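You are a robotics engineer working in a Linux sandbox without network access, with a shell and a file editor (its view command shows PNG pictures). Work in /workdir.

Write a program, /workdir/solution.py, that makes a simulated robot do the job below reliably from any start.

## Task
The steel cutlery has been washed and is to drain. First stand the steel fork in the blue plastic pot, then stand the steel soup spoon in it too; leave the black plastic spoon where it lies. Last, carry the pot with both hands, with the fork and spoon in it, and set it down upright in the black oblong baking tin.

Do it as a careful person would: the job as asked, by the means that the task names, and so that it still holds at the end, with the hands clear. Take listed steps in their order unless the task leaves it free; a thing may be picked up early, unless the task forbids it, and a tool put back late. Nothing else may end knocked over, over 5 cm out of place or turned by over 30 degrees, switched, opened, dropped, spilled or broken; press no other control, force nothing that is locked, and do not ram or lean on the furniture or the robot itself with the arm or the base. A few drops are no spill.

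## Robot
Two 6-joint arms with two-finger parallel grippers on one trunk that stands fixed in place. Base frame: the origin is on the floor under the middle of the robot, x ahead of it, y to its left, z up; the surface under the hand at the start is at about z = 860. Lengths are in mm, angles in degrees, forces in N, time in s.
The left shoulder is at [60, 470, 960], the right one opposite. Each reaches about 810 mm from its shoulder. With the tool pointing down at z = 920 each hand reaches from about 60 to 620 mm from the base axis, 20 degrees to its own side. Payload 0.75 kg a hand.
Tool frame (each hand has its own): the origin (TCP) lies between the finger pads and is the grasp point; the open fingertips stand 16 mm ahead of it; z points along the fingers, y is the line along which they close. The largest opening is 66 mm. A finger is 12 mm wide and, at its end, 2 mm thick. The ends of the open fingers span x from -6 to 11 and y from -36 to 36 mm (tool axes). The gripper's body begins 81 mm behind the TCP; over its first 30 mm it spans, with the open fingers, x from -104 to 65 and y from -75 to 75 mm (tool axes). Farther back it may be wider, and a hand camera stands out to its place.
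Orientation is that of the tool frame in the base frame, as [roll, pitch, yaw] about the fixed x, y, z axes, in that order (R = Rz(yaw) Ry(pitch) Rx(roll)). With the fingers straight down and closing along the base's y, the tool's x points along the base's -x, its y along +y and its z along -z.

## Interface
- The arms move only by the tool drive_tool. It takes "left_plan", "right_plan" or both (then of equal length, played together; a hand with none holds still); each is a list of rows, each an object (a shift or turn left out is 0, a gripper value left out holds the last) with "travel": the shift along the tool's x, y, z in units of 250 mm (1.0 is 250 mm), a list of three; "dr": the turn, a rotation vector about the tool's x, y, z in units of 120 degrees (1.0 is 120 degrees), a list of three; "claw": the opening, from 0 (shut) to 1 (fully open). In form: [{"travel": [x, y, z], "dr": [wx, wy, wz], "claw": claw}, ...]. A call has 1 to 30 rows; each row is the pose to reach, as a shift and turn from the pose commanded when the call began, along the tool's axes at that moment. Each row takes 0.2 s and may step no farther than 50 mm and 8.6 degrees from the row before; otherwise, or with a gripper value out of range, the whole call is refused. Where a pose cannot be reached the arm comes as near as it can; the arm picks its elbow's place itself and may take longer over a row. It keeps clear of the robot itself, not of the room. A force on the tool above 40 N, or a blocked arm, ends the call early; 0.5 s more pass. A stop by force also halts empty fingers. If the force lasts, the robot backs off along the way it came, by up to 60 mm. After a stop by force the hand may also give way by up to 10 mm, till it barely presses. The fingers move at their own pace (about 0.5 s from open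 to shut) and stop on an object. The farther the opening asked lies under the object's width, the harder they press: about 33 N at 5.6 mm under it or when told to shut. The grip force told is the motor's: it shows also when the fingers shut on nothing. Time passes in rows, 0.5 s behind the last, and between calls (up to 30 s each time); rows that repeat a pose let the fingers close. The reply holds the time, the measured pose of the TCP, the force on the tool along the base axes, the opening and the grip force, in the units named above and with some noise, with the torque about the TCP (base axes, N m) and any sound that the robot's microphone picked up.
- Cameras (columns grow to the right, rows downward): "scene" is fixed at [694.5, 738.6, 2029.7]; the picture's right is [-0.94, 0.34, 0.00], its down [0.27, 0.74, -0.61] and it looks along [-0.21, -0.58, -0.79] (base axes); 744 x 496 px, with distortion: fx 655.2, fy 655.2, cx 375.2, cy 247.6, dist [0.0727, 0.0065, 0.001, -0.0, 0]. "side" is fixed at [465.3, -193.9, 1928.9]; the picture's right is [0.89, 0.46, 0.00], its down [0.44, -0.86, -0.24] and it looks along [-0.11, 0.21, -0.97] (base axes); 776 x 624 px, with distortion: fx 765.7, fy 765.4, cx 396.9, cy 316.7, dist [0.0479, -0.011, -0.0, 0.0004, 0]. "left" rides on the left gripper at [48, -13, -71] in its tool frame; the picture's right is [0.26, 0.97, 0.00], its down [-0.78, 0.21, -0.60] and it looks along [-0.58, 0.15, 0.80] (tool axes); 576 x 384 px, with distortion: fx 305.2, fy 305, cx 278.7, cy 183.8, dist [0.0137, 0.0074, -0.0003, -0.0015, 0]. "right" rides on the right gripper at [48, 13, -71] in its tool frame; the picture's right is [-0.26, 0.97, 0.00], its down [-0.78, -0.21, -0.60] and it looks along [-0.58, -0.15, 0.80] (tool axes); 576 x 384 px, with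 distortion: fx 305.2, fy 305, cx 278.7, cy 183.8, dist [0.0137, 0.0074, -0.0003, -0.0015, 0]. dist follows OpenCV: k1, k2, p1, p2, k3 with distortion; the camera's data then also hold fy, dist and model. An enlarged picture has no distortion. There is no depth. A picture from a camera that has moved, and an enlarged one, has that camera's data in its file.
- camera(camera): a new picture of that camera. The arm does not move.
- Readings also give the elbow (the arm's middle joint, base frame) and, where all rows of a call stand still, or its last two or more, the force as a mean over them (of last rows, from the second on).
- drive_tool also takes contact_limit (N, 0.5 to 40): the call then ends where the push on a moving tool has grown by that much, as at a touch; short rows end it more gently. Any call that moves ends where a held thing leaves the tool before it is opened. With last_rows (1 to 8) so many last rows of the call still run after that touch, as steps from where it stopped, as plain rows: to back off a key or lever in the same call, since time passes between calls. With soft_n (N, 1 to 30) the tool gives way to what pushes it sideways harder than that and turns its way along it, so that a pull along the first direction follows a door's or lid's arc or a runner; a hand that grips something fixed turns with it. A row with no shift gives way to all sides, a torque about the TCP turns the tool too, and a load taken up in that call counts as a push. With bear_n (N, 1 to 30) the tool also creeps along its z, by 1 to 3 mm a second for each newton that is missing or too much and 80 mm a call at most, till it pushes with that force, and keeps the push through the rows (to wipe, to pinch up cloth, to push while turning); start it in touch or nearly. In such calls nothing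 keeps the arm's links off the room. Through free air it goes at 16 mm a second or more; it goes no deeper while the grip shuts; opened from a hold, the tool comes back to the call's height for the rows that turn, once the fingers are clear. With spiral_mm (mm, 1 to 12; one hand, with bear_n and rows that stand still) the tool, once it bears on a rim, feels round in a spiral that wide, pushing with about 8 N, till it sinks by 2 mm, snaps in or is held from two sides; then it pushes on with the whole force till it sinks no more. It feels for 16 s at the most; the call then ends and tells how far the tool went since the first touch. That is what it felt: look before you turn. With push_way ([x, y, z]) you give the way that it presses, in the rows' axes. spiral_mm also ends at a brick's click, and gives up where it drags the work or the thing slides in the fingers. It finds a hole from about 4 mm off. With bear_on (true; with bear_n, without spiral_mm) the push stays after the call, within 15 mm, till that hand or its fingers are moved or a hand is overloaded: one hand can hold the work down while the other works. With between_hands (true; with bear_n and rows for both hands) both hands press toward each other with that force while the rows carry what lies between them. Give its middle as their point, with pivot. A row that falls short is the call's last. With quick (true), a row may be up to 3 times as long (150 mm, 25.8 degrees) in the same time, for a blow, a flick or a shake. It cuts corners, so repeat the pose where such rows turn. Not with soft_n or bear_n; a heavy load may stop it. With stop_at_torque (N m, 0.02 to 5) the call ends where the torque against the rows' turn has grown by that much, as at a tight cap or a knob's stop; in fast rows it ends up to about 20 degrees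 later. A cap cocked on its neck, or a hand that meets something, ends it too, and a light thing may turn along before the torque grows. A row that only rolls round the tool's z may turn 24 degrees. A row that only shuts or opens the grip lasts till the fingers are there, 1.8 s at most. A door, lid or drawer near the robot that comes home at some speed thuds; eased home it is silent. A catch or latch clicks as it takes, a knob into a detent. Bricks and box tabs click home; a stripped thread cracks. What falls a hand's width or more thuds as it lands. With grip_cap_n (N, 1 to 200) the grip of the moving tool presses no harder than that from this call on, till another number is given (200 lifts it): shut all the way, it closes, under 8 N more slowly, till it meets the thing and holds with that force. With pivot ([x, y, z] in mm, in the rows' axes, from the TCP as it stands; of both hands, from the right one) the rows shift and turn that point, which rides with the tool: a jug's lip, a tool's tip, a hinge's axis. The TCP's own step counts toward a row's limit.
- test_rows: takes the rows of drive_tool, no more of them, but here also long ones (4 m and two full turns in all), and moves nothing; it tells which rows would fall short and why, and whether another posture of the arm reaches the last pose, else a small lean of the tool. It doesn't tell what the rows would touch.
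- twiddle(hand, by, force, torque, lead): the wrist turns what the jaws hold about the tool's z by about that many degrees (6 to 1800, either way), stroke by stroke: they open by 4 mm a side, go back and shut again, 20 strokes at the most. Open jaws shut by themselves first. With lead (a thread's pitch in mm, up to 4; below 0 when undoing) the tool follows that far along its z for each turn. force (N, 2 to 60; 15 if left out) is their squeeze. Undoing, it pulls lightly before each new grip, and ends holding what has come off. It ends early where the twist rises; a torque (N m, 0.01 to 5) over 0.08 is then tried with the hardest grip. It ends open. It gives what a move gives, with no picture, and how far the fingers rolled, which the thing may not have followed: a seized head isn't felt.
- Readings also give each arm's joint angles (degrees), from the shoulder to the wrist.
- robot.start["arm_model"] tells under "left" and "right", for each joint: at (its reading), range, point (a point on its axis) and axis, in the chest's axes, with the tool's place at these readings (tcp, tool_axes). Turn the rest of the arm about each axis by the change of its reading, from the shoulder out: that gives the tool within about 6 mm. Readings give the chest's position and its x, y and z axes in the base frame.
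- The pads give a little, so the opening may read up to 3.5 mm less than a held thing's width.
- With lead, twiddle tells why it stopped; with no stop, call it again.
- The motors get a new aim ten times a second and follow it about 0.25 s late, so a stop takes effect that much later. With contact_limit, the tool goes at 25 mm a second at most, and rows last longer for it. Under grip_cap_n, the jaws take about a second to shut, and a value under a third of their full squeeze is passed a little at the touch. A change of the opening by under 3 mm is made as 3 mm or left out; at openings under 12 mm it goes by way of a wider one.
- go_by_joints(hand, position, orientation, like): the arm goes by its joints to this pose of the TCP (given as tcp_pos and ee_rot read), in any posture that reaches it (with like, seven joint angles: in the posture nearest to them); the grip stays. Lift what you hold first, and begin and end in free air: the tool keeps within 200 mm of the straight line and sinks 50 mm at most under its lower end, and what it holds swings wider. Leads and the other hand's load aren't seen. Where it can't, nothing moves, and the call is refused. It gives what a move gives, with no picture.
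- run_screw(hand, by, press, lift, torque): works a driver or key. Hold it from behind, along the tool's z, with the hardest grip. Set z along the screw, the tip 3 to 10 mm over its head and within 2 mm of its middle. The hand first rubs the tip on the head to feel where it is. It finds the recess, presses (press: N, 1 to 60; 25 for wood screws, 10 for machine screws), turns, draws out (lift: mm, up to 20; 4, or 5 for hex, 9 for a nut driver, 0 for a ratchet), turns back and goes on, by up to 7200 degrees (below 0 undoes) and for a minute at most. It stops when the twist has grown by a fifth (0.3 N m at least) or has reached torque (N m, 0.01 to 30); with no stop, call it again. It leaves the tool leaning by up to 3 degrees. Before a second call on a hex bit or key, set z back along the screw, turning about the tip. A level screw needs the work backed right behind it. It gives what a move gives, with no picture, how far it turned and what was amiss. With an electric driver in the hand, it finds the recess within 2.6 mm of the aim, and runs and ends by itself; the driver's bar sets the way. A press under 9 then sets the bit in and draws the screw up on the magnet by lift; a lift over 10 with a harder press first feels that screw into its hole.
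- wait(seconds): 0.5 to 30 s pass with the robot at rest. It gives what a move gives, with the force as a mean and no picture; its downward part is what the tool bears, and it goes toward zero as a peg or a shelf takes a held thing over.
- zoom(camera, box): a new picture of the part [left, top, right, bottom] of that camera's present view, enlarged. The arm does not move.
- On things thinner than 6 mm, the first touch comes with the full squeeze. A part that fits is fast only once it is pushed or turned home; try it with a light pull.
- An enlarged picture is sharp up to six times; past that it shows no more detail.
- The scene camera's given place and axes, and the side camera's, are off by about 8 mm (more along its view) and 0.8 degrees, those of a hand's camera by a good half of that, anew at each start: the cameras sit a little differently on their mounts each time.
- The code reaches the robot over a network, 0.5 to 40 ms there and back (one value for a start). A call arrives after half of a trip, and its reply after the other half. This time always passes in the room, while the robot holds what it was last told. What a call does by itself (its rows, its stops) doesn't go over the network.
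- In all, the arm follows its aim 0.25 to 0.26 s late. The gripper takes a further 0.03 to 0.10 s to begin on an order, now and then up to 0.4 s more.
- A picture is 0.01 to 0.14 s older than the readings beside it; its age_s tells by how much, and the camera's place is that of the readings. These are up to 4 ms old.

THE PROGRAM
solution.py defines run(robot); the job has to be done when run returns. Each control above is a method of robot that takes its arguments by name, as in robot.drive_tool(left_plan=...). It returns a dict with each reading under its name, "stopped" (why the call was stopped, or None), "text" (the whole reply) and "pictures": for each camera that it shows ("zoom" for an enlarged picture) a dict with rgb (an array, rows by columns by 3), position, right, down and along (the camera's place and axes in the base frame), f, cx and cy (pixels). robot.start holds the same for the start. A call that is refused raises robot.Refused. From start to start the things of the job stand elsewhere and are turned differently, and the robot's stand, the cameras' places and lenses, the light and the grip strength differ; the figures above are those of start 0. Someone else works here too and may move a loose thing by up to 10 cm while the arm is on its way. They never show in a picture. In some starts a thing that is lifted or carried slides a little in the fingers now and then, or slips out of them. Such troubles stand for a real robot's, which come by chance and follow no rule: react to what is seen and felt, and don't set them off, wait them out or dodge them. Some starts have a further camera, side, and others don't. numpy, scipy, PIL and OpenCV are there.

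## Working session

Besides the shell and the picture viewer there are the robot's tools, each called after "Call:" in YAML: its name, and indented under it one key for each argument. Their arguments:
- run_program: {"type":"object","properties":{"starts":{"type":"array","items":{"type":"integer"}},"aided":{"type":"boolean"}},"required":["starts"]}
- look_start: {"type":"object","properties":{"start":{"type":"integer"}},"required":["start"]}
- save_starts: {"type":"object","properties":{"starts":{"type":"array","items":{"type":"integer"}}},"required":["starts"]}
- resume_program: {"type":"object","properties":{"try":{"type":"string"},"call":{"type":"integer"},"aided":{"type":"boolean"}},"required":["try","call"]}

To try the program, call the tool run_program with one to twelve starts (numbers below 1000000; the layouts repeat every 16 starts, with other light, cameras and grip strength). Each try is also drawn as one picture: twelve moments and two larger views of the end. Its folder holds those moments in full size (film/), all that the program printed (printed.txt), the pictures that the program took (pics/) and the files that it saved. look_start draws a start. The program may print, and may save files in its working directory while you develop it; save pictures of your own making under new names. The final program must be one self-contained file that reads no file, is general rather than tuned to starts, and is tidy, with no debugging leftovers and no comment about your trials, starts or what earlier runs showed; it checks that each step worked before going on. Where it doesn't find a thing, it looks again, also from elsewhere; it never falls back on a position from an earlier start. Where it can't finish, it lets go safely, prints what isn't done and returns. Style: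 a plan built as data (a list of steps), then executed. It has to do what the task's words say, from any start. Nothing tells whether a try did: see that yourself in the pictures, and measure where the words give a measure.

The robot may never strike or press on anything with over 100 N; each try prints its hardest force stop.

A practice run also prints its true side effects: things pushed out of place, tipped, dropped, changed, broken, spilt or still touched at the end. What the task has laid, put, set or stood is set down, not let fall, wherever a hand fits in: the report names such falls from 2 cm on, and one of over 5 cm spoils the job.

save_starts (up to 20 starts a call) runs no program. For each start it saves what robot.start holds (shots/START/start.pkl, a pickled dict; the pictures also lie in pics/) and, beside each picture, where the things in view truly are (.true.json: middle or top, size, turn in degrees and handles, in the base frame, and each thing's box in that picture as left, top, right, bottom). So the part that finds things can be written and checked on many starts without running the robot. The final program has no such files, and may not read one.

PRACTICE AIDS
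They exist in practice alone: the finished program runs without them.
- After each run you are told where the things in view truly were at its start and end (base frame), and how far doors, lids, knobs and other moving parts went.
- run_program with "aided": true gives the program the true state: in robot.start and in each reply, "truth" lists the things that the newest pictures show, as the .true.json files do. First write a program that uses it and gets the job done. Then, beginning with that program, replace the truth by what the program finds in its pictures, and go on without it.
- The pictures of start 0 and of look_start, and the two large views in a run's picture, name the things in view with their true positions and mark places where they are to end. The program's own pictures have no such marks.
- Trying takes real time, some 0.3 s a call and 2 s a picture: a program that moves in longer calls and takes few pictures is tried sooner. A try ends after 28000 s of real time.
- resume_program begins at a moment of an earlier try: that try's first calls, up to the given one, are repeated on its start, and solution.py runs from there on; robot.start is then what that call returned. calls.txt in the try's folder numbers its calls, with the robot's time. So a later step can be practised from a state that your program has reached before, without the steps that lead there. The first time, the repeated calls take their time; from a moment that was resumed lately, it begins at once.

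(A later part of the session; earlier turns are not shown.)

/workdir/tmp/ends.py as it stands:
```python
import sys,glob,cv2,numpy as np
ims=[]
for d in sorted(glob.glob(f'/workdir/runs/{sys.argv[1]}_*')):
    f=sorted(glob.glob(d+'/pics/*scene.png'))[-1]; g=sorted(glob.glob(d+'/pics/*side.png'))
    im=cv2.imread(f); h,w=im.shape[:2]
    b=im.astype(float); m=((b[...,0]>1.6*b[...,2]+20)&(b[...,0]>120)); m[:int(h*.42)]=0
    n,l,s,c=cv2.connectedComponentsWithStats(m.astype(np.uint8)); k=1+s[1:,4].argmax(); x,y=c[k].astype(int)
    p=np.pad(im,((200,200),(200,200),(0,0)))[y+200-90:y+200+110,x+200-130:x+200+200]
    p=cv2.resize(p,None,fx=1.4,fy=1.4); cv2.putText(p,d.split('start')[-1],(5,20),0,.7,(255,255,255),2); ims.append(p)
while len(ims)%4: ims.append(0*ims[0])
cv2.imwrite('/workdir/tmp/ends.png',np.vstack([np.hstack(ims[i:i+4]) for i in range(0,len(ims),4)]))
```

View /workdir/tmp/ends.png

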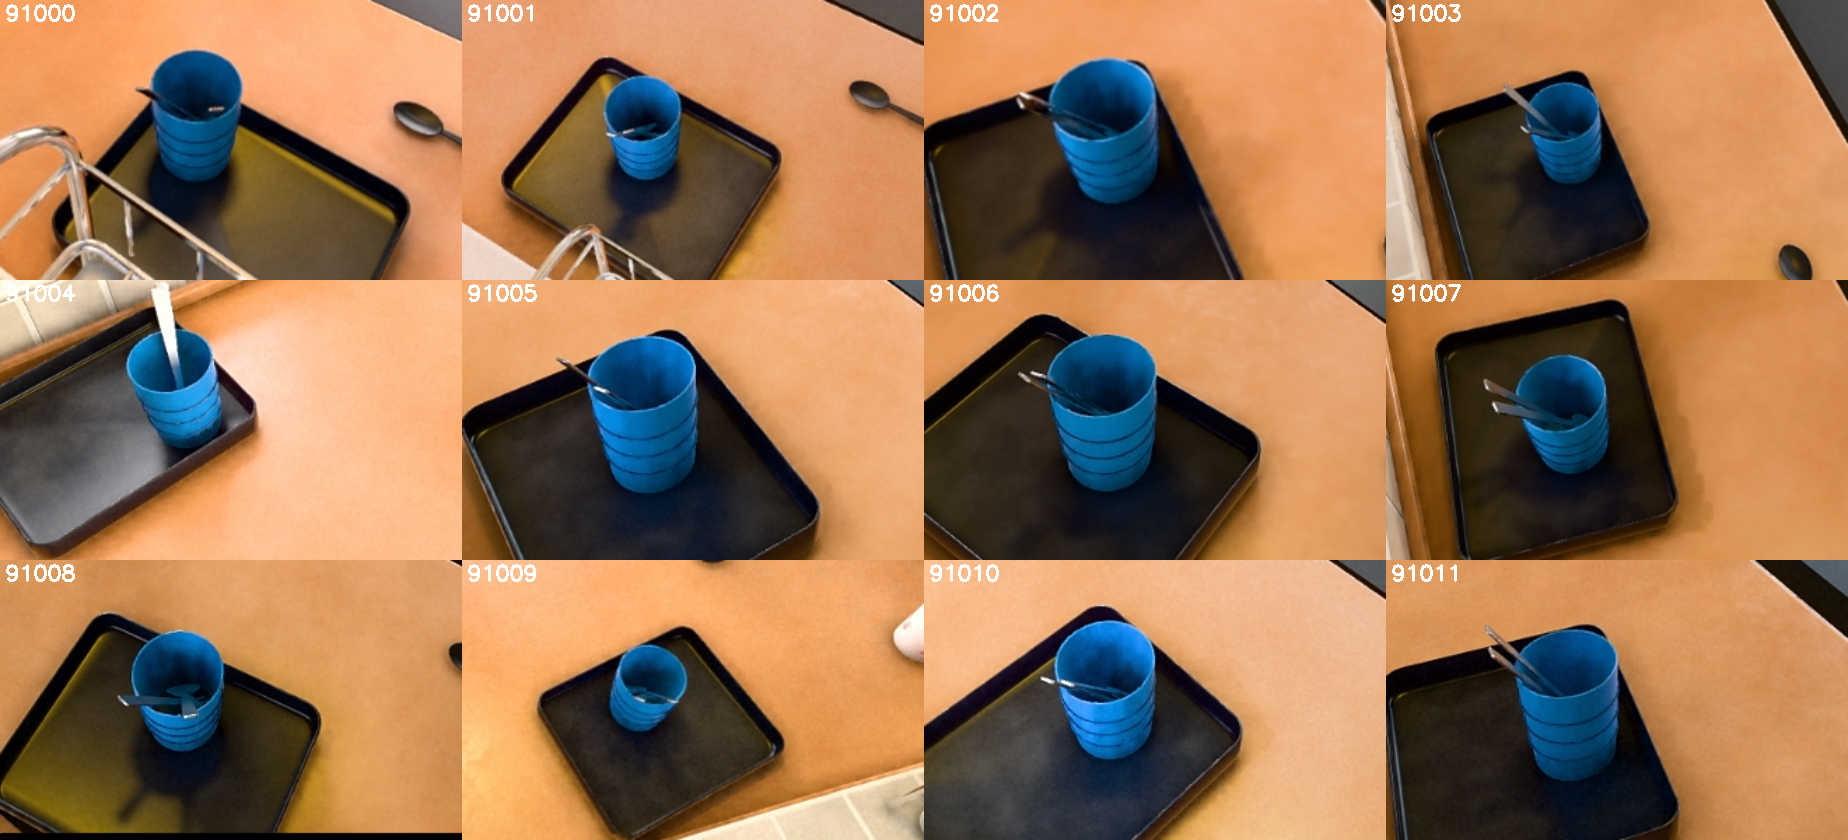

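Call:
run_program:
  starts: [88014,20016,91012,91013,91014,91015,523456,523457,523458,523460,523462,523464]

```text
start 88014: the program ran to its end; ended at 339 s after 303 calls; force stops 0; side effects: none; picture: runs/072_start88014/film.png
truly, at the start (base frame, mm): fork middle [263.0, 169.0, 863.0], turned -154.0 degrees; cutlery pot middle [366.0, 50.0, 918.0], turned -90.0 degrees; soup spoon middle [313.0, -117.0, 863.0], turned 67.0 degrees; pie tin middle [588.0, 65.0, 877.0], turned 104.0 degrees; salad spoon middle [336.0, 350.0, 863.0], turned -90.0 degrees
truly, at the end (base frame, mm): fork middle [558.0, 59.0, 945.0], turned 175.0 degrees; cutlery pot middle [538.0, 55.0, 922.0], turned -80.0 degrees; soup spoon middle [552.0, 60.0, 949.0], turned -142.0 degrees; pie tin middle [588.0, 65.0, 877.0], turned 104.0 degrees; salad spoon middle [336.0, 350.0, 863.0], turned -90.0 degrees; mug middle [377.0, 657.0, 905.0], turned -100.0 degrees
truly, parts that move: cutlery drawer slides from 0 (shut) to 351 (open) mm: 0 at the start, 0 to 0 on the way, 0 at the end; utensil drawer slides from 0 (shut) to 351 (open) mm: 0 at the start, 0 to 0 on the way, 0 at the end; towel drawer slides from 0 (shut) to 351 (open) mm: 0 at the start, 0 to 0 on the way, 0 at the end
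The pot stands in the tin with the fork and the spoon in it.

start 20016: the program ran to its end; ended at 337 s after 285 calls; force stops 0; side effects: none; picture: runs/072_start20016/film.png
truly, at the start (base frame, mm): fork middle [294.0, 180.0, 863.0], turned -90.0 degrees; cutlery pot middle [372.0, 57.0, 918.0], turned -92.0 degrees; soup spoon middle [368.0, -143.0, 863.0], turned -97.0 degrees; pie tin middle [631.0, 47.0, 877.0], turned 99.0 degrees; salad spoon middle [324.0, 350.0, 863.0], turned -90.0 degrees
truly, at the end (base frame, mm): fork middle [600.0, 42.0, 946.0], turned 163.0 degrees; cutlery pot middle [578.0, 37.0, 922.0], turned -94.0 degrees; soup spoon middle [593.0, 48.0, 946.0], turned -156.0 degrees; pie tin middle [631.0, 47.0, 877.0], turned 99.0 degrees; salad spoon middle [324.0, 350.0, 863.0], turned -90.0 degrees
truly, parts that move: cutlery drawer slides from 0 (shut) to 351 (open) mm: 0 at the start, 0 to 0 on the way, 0 at the end
The pot stands in the tin with the fork and the spoon in it.

start 91012: the program ran to its end; ended at 313 s after 269 calls; force stops 0; side effects: none; picture: runs/072_start91012/film.png
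truly, at the start (base frame, mm): fork middle [304.0, 112.0, 863.0], turned -4.0 degrees; cutlery pot middle [356.0, 0.0, 918.0], turned -90.0 degrees; soup spoon middle [311.0, -199.0, 863.0], turned -2.0 degrees; pie tin middle [554.0, -65.0, 877.0], turned -95.0 degrees; salad spoon middle [326.0, 300.0, 863.0], turned -90.0 degrees
truly, at the end (base frame, mm): fork middle [559.0, -45.0, 946.0], turned 163.0 degrees; cutlery pot middle [540.0, -44.0, 922.0], turned -89.0 degrees; soup spoon middle [554.0, -45.0, 949.0], turned -172.0 degrees; pie tin middle [554.0, -65.0, 877.0], turned -95.0 degrees; salad spoon middle [326.0, 300.0, 863.0], turned -90.0 degrees; mug middle [377.0, 607.0, 905.0], turned -100.0 degrees
truly, parts that move: utensil drawer slides from 0 (shut) to 351 (open) mm: 0 at the start, 0 to 0 on the way, 0 at the end; cutlery drawer slides from 0 (shut) to 351 (open) mm: 0 at the start, 0 to 0 on the way, 0 at the end
The pot stands in the tin with the fork and the spoon in it.

start 91013: the program ran to its end; ended at 365 s after 298 calls; force stops 0; side effects: none; picture: runs/072_start91013/film.png
truly, at the start (base frame, mm): fork middle [364.0, 225.0, 863.0], turned -12.0 degrees; cutlery pot middle [265.0, 132.0, 918.0], turned -4.0 degrees; soup spoon middle [309.0, -162.0, 863.0], turned 174.0 degrees; pie tin middle [571.0, 24.0, 877.0], turned -86.0 degrees; salad spoon middle [324.0, 400.0, 863.0], turned -90.0 degrees
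truly, at the end (base frame, mm): fork middle [580.0, 13.0, 945.0], turned 171.0 degrees; cutlery pot middle [559.0, 8.0, 922.0], turned -6.0 degrees; soup spoon middle [574.0, 16.0, 946.0], turned -150.0 degrees; pie tin middle [571.0, 24.0, 877.0], turned -86.0 degrees; salad spoon middle [324.0, 400.0, 863.0], turned -90.0 degrees
truly, parts that move: utensil drawer slides from 0 (shut) to 351 (open) mm: 0 at the start, 0 to 0 on the way, 0 at the end
Could not pick up the fork: stopped in row 6 (left hand): the held thing left the tool; the commanded pose is now the measured one.
Could not stand the fork in the pot: the fork is not in the hand.
The pot stands in the tin with the fork and the spoon in it.

start 91014: the program ran to its end; ended at 331 s after 252 calls; force stops 0; side effects: none; picture: runs/072_start91014/film.png
truly, at the start (base frame, mm): fork middle [258.0, 180.0, 863.0], turned 86.0 degrees; cutlery pot middle [387.0, 50.0, 918.0], turned -90.0 degrees; soup spoon middle [361.0, -145.0, 863.0], turned 75.0 degrees; pie tin middle [575.0, -36.0, 877.0], turned 88.0 degrees; salad spoon middle [357.0, 350.0, 863.0], turned -90.0 degrees
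truly, at the end (base frame, mm): fork middle [577.0, -33.0, 946.0], turned 164.0 degrees; cutlery pot middle [555.0, -37.0, 922.0], turned -90.0 degrees; soup spoon middle [569.0, -22.0, 945.0], turned -141.0 degrees; pie tin middle [575.0, -36.0, 877.0], turned 88.0 degrees; salad spoon middle [357.0, 350.0, 863.0], turned -90.0 degrees
The pot stands in the tin with the fork and the spoon in it.

start 91015: the program ran to its end; ended at 316 s after 264 calls; force stops 0; side effects: none; picture: runs/072_start91015/film.png
truly, at the start (base frame, mm): fork middle [281.0, 168.0, 863.0], turned -171.0 degrees; cutlery pot middle [353.0, 50.0, 918.0], turned -90.0 degrees; soup spoon middle [319.0, -172.0, 863.0], turned -15.0 degrees; pie tin middle [596.0, 170.0, 877.0], turned -67.0 degrees; salad spoon middle [323.0, 350.0, 863.0], turned -90.0 degrees; drinking bottle cap middle [600.0, 510.0, 1077.0], turned -90.0 degrees
truly, at the end (base frame, mm): fork middle [587.0, 85.0, 944.0], turned 154.0 degrees; cutlery pot middle [568.0, 91.0, 922.0], turned -102.0 degrees; soup spoon middle [584.0, 73.0, 948.0], turned 170.0 degrees; pie tin middle [596.0, 170.0, 877.0], turned -67.0 degrees; salad spoon middle [323.0, 350.0, 863.0], turned -90.0 degrees
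truly, parts that move: utensil drawer slides from 0 (shut) to 351 (open) mm: 0 at the start, 0 to 0 on the way, 0 at the end
The pot stands in the tin with the fork and the spoon in it.

start 523456: the program ran to its end; ended at 330 s after 275 calls; force stops 0; side effects: none; picture: runs/072_start523456/film.png
truly, at the start (base frame, mm): fork middle [294.0, 180.0, 863.0], turned -90.0 degrees; cutlery pot middle [372.0, 57.0, 918.0], turned -92.0 degrees; soup spoon middle [368.0, -143.0, 863.0], turned -97.0 degrees; pie tin middle [631.0, 47.0, 877.0], turned 99.0 degrees; salad spoon middle [324.0, 350.0, 863.0], turned -90.0 degrees; drinking bottle cap middle [600.0, 510.0, 1077.0], turned -90.0 degrees
truly, at the end (base frame, mm): fork middle [594.0, 35.0, 946.0], turned 155.0 degrees; cutlery pot middle [574.0, 35.0, 922.0], turned -95.0 degrees; soup spoon middle [588.0, 49.0, 946.0], turned -153.0 degrees; pie tin middle [631.0, 47.0, 877.0], turned 99.0 degrees; salad spoon middle [324.0, 350.0, 863.0], turned -90.0 degrees
The pot stands in the tin with the fork and the spoon in it.

start 523457: the program ran to its end; ended at 324 s after 277 calls; force stops 0; side effects: none; picture: runs/072_start523457/film.png
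truly, at the start (base frame, mm): fork middle [273.0, 229.0, 863.0], turned 102.0 degrees; cutlery pot middle [374.0, 100.0, 918.0], turned -90.0 degrees; soup spoon middle [275.0, -124.0, 863.0], turned -107.0 degrees; pie tin middle [620.0, 81.0, 877.0], turned 101.0 degrees; salad spoon middle [344.0, 400.0, 863.0], turned -90.0 degrees
truly, at the end (base frame, mm): fork middle [593.0, 46.0, 947.0], turned 165.0 degrees; cutlery pot middle [571.0, 48.0, 922.0], turned -89.0 degrees; soup spoon middle [588.0, 38.0, 947.0], turned 169.0 degrees; pie tin middle [620.0, 81.0, 877.0], turned 101.0 degrees; salad spoon middle [344.0, 400.0, 863.0], turned -90.0 degrees
truly, parts that move: utensil drawer slides from 0 (shut) to 351 (open) mm: 0 at the start, 0 to 0 on the way, 0 at the end; cutlery drawer slides from 0 (shut) to 351 (open) mm: 0 at the start, 0 to 0 on the way, 0 at the end
The pot stands in the tin with the fork and the spoon in it.

start 523458: the program ran to its end; ended at 307 s after 264 calls; force stops 0; side effects: none; picture: runs/072_start523458/film.png
truly, at the start (base frame, mm): fork middle [279.0, 187.0, 863.0], turned -89.0 degrees; cutlery pot middle [376.0, 50.0, 918.0], turned -90.0 degrees; soup spoon middle [276.0, -53.0, 862.0], turned 15.0 degrees; pie tin middle [610.0, 13.0, 877.0], turned 0.0 degrees; salad spoon middle [346.0, 350.0, 863.0], turned -90.0 degrees; drinking bottle cap middle [600.0, 510.0, 1077.0], turned -90.0 degrees
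truly, at the end (base frame, mm): fork middle [568.0, 27.0, 946.0], turned -174.0 degrees; cutlery pot middle [549.0, 14.0, 922.0], turned -91.0 degrees; soup spoon middle [563.0, 23.0, 948.0], turned -150.0 degrees; pie tin middle [610.0, 13.0, 877.0], turned 0.0 degrees; salad spoon middle [346.0, 350.0, 863.0], turned -90.0 degrees
truly, parts that move: utensil drawer slides from 0 (shut) to 351 (open) mm: 0 at the start, 0 to 0 on the way, 0 at the end
The pot stands in the tin with the fork and the spoon in it.

start 523460: the program ran to its end; ended at 309 s after 265 calls; force stops 0; side effects: none; picture: runs/072_start523460/film.png
truly, at the start (base frame, mm): fork middle [304.0, 112.0, 863.0], turned -4.0 degrees; cutlery pot middle [356.0, 0.0, 918.0], turned -90.0 degrees; soup spoon middle [311.0, -199.0, 863.0], turned -2.0 degrees; pie tin middle [554.0, -65.0, 877.0], turned -95.0 degrees; salad spoon middle [326.0, 300.0, 863.0], turned -90.0 degrees
truly, at the end (base frame, mm): fork middle [557.0, -56.0, 948.0], turned -168.0 degrees; cutlery pot middle [536.0, -65.0, 922.0], turned -89.0 degrees; soup spoon middle [555.0, -68.0, 946.0], turned -172.0 degrees; pie tin middle [554.0, -65.0, 877.0], turned -95.0 degrees; salad spoon middle [326.0, 300.0, 863.0], turned -90.0 degrees; mug middle [377.0, 607.0, 905.0], turned -100.0 degrees
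truly, parts that move: utensil drawer slides from 0 (shut) to 351 (open) mm: 0 at the start, 0 to 0 on the way, 0 at the end; cutlery drawer slides from 0 (shut) to 351 (open) mm: 0 at the start, 0 to 0 on the way, 0 at the end
The pot stands in the tin with the fork and the spoon in it.

start 523462: the program ran to its end; ended at 318 s after 253 calls; force stops 0; side effects: none; picture: runs/072_start523462/film.png
truly, at the start (base frame, mm): fork middle [258.0, 180.0, 863.0], turned 86.0 degrees; cutlery pot middle [387.0, 50.0, 918.0], turned -90.0 degrees; soup spoon middle [361.0, -145.0, 863.0], turned 75.0 degrees; pie tin middle [575.0, -36.0, 877.0], turned 88.0 degrees; salad spoon middle [357.0, 350.0, 863.0], turned -90.0 degrees
truly, at the end (base frame, mm): fork middle [574.0, -30.0, 945.0], turned 175.0 degrees; cutlery pot middle [555.0, -36.0, 922.0], turned -88.0 degrees; soup spoon middle [561.0, -19.0, 946.0], turned -120.0 degrees; pie tin middle [575.0, -36.0, 877.0], turned 88.0 degrees; salad spoon middle [357.0, 350.0, 863.0], turned -90.0 degrees
The pot stands in the tin with the fork and the spoon in it.

start 523464: the program ran to its end; ended at 329 s after 276 calls; force stops 0; side effects: none; picture: runs/072_start523464/film.png
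truly, at the start (base frame, mm): fork middle [279.0, 193.0, 863.0], turned 173.0 degrees; cutlery pot middle [388.0, 50.0, 918.0], turned -90.0 degrees; soup spoon middle [350.0, -149.0, 863.0], turned 88.0 degrees; pie tin middle [597.0, 175.0, 877.0], turned -88.0 degrees; salad spoon middle [358.0, 350.0, 863.0], turned -90.0 degrees; drinking bottle cap middle [600.0, 510.0, 1077.0], turned -90.0 degrees
truly, at the end (base frame, mm): fork middle [583.0, 101.0, 947.0], turned 169.0 degrees; cutlery pot middle [564.0, 97.0, 922.0], turned -92.0 degrees; soup spoon middle [572.0, 115.0, 946.0], turned -134.0 degrees; pie tin middle [597.0, 175.0, 877.0], turned -88.0 degrees; salad spoon middle [358.0, 350.0, 863.0], turned -90.0 degrees
truly, parts that move: utensil drawer slides from 0 (shut) to 351 (open) mm: 0 at the start, 0 to 0 on the way, 0 at the end; cutlery drawer slides from 0 (shut) to 351 (open) mm: 0 at the start, 0 to 0 on the way, 0 at the end; towel drawer slides from 0 (shut) to 351 (open) mm: 0 at the start, 0 to 0 on the way, 0 at the end
The pot stands in the tin with the fork and the spoon in it.
```

```bash
cd /workdir && python3 tmp/ends.py 072; cmp solution.py tmp/final_071.py && echo same; grep -n "open(\|truth\|pickle\|start [0-9]\|TODO\|print(" solution.py; cat runs/072_start91013/printed.txt; ls runs/072_start91013 runs/072_start91013/film; grep -n "left the tool" runs/072_start91013/calls.txt | head
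```

```text
same
1924:        print(f"Could not {says}: {setback}.")
1945:    print(f"Not done: {undone}." if undone else "The pot stands in the tin with the fork and the spoon in it.")
Could not pick up the fork: stopped in row 6 (left hand): the held thing left the tool; the commanded pose is now the measured one.
Could not stand the fork in the pot: the fork is not in the hand.
The pot stands in the tin with the fork and the spoon in it.
runs/072_start91013:
calls.txt
film
film.png
pics
printed.txt
solution.py

runs/072_start91013/film:
00_0s.png
01_25s.png
02_48s.png
03_69s.png
04_101s.png
05_136s.png
06_162s.png
07_227s.png
08_258s.png
09_313s.png
10_341s.png
11_365s.png
```

View /workdir/tmp/ends.png

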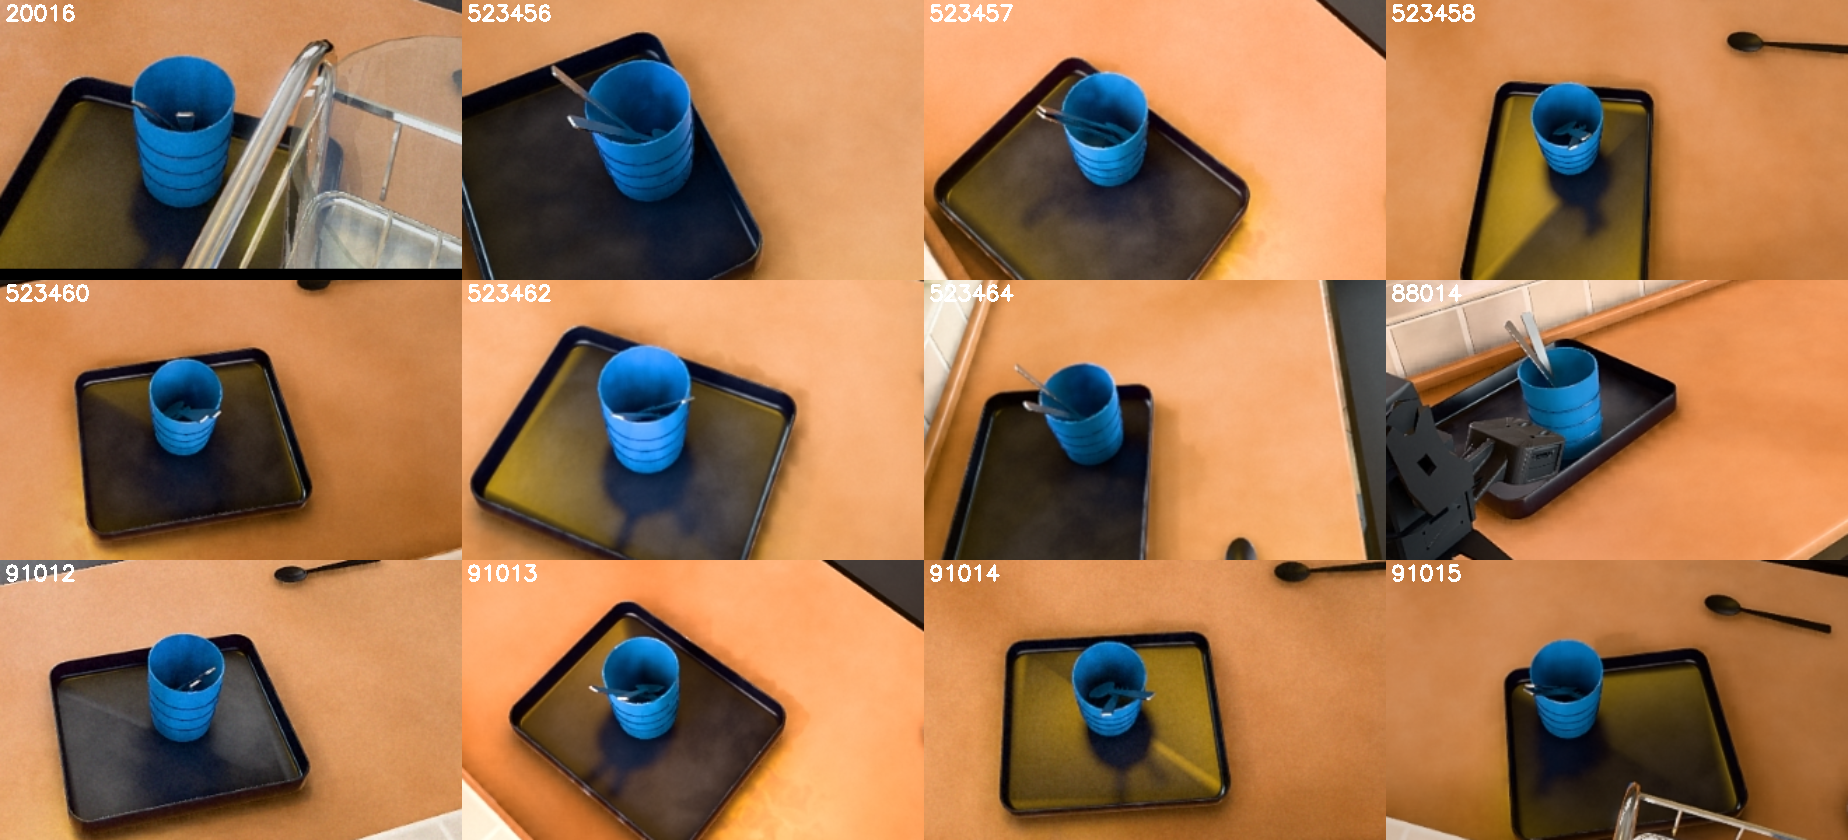

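View /workdir/runs/072_start91013/film.png

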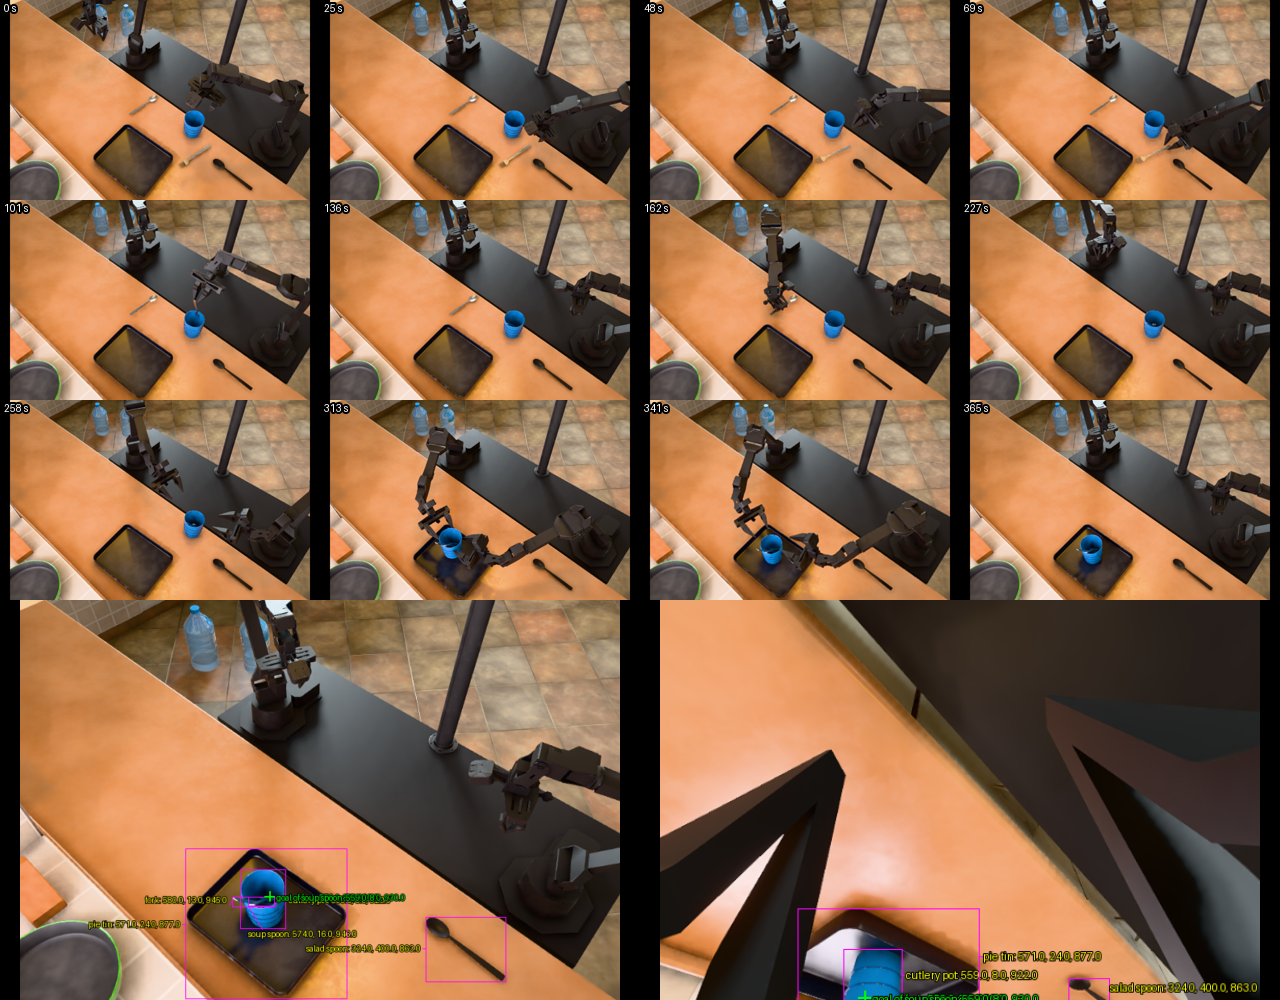

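```bash
cd /workdir && python3 -m py_compile solution.py && python3 -m pyflakes solution.py 2>/dev/null; sed -n 1,60p solution.py; echo ...; sed -n 1850,1945p solution.py; grep -n -i "trial\|earlier run\|practice\|debug\|in start\|starts\b" solution.py; for d in runs/071_* runs/072_*; do n=$(grep -c "Could not" $d/printed.txt); [ $n -gt 0 ] && echo $d $n; done
```

```text
"""Stand the steel fork and the steel soup spoon in the blue pot, then carry the pot
with both hands into the baking tin.

The fixed cameras tell roughly where things are.  Every touch is then aimed with the
hand's own camera, because only that shares the errors of the arm's readings.
Lengths are in mm, angles in degrees, forces in N.
"""
from collections import Counter
from copy import copy
from dataclasses import dataclass, field, replace
from itertools import compress, product
from typing import Callable

import cv2
import numpy as np
from scipy.fft import irfft2, rfft2
from scipy.optimize import least_squares
from scipy.spatial import cKDTree
from scipy.spatial.transform import Rotation

COUNTER_Z = 860.0
WORK_AREA = (150.0, 780.0, -480.0, 520.0)      # x from, x to, y from, y to
PIECE_AREA = (90.0, *WORK_AREA[1:])            # a handle may jut out over the counter's edge
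HANDS = ("left", "right")
UP = np.array([0.0, 0.0, 1.0])

PIECE_LENGTH = 190.0
PIECE_TOP = 5.0                                # a lying handle's upper face over the counter
POT_HEIGHT = 115.0
POT_FLOOR = 7.0
POT_PROFILE = ((0.0, 39.8), (23.0, 43.0), (46.0, 45.3), (69.0, 46.8), (92.0, 47.7), (115.0, 47.5))
POT_RIDGES = ((26.5, 44.0), (53.0, 46.4), (79.0, 47.9))
POT_RADIUS = 48.0
TIN_HALF = np.array([147.5, 117.5])
TIN_HEIGHT = 35.0
FINGERTIP = 16.0                               # ahead of the TCP
FULL_GAP = 66.0


class Setback(Exception):
    """A step did not work out as planned; it may be tried again."""


# ---------------------------------------------------------------- geometry

def turn(*rotvec):
    return Rotation.from_rotvec(np.radians(rotvec)).as_matrix()


def turn_of(matrix):
    return np.degrees(Rotation.from_matrix(matrix).as_rotvec())


def level(heading):
    """The level unit vector with this heading."""
    return np.array([np.cos(np.radians(heading)), np.sin(np.radians(heading)), 0.0])


def heading_of(vector):
    return float(np.degrees(np.arctan2(vector[1], vector[0])))
...
        raise Setback("the tin is out of reach with this hold on the pot")
    if carry.height < LIFT - 5.0:
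        move_pot(job, raised(carry.pot, LIFT), 14.0, heedful=True)
    move_pot(job, raised(spot, LIFT), 28.0, heedful=True)
    check_tin_has_stayed(job)
    sight_carried_pot(job)


def carry_pot(job, _):
    """Carry the pot till it is seen to hang clear of the tin's wall, and lower it."""
    carry = job.carry
    for _ in range(3):
        if not is_within(carry.pot, job.room.tin, WALL_MARGIN):
            bring_over_tin(job)
    if not is_within(carry.pot, job.room.tin, WALL_MARGIN):
        raise Setback("it hangs over the tin's wall")
    for height in (TIN_HEIGHT + 5.0, 20.0):
        if carry.height > height + 1.0:
            move_pot(job, raised(carry.pot, height), 12.0)
        check_tin_has_stayed(job)
    set_pot_down(job)


def look_over(job, _):
    """A pot that is neither where it was let go nor plainly upright is not counted as standing."""
    let_go = job.room.pot
    found = survey(job, ("pot", "tin"), glanced=OUTLINES)
    if norm(found["pot"].at - let_go.at) > 45.0 and not any(find_pot(view, 0.75) for view in job.rig.wide.values()):
        job.room.pot = let_go
        raise Setback("it may have fallen over")
    job.room.standing = {kind: heading for kind, heading in job.room.standing.items() if kind not in found}
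    job.pot_in_tin = job.pot_let_go = is_within(found["pot"], found["tin"], 30.0)
    if not job.pot_in_tin:
        raise Setback("it stands elsewhere")


# ---------------------------------------------------------------- the plan

def is_taken_up(job, kind):
    return kind in job.room.standing or bool(job.held and job.held.kind == kind)


@dataclass(frozen=True)
class Step:
    says: str
    act: Callable
    thing: str
    done: Callable
    tries: int = 14


PLAN = [
    Step("take the pot, which is in the way", take_pot, "pot", lambda job, _: job.hindered is None or job.carry, 8),
    Step("set the pot aside", set_pot_aside, "pot", lambda job, _: job.hindered is None, tries=6),
    Step("pick up the fork", pick_up, "fork", is_taken_up),
    Step("stand the fork in the pot", stand_in_pot, "fork", lambda job, kind: kind in job.room.standing),
    Step("pick up the spoon", pick_up, "spoon", is_taken_up),
    Step("stand the spoon in the pot", stand_in_pot, "spoon", lambda job, kind: kind in job.room.standing),
    Step("take the pot in both hands", take_pot, "pot", lambda job, _: job.pot_let_go or job.carry),
    Step("lift the pot", lift_pot, "pot", lambda job, _: job.pot_let_go or (job.carry and job.carry.lifted)),
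    Step("set the pot down in the tin", carry_pot, "pot", lambda job, _: job.pot_let_go),
    Step("see the pot stand in the tin", look_over, "pot", lambda job, _: job.pot_in_tin, tries=6),
]


def steps_left(job):
    return [step for step in PLAN if not step.done(job, step.thing)]


def attempt(job, says, act, *arguments):
    """A refusal, or a picture that nothing can be fitted to, is a setback like any other."""
    try:
        act(job, *arguments)
    except (Setback, job.rig.robot.Refused, ValueError, cv2.error) as setback:
        print(f"Could not {says}: {setback}.")
        job.rig.fixed_cameras.reverse()


def run(robot):
    """Always go on with the first step whose result does not hold, so that what was lost is done again."""
    job, tries = Job(robot), Counter()
    while steps_left(job):
        step = steps_left(job)[0]
        tries[step] += 1
        if tries[step] > step.tries:
            break
        attempt(job, step.says, step.act, step.thing)
    undone = "; ".join(step.says for step in steps_left(job))
    if job.held:
        attempt(job, f"lay the {job.held.kind} down", lay_down)
    for says, act in (("put the pot back", put_pot_back), ("set the pot down", set_pot_down)):
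        if job.carry:
            attempt(job, says, act)
    for arm in job.free_arms():
        attempt(job, f"take the {arm.hand} hand away", park, arm)
    print(f"Not done: {undone}." if undone else "The pot stands in the tin with the fork and the spoon in it.")
runs/071_start91000 1
runs/071_start91003 1
runs/071_start91004 1
runs/071_start91009 2
runs/071_start91010 1
runs/072_start91013 2
```

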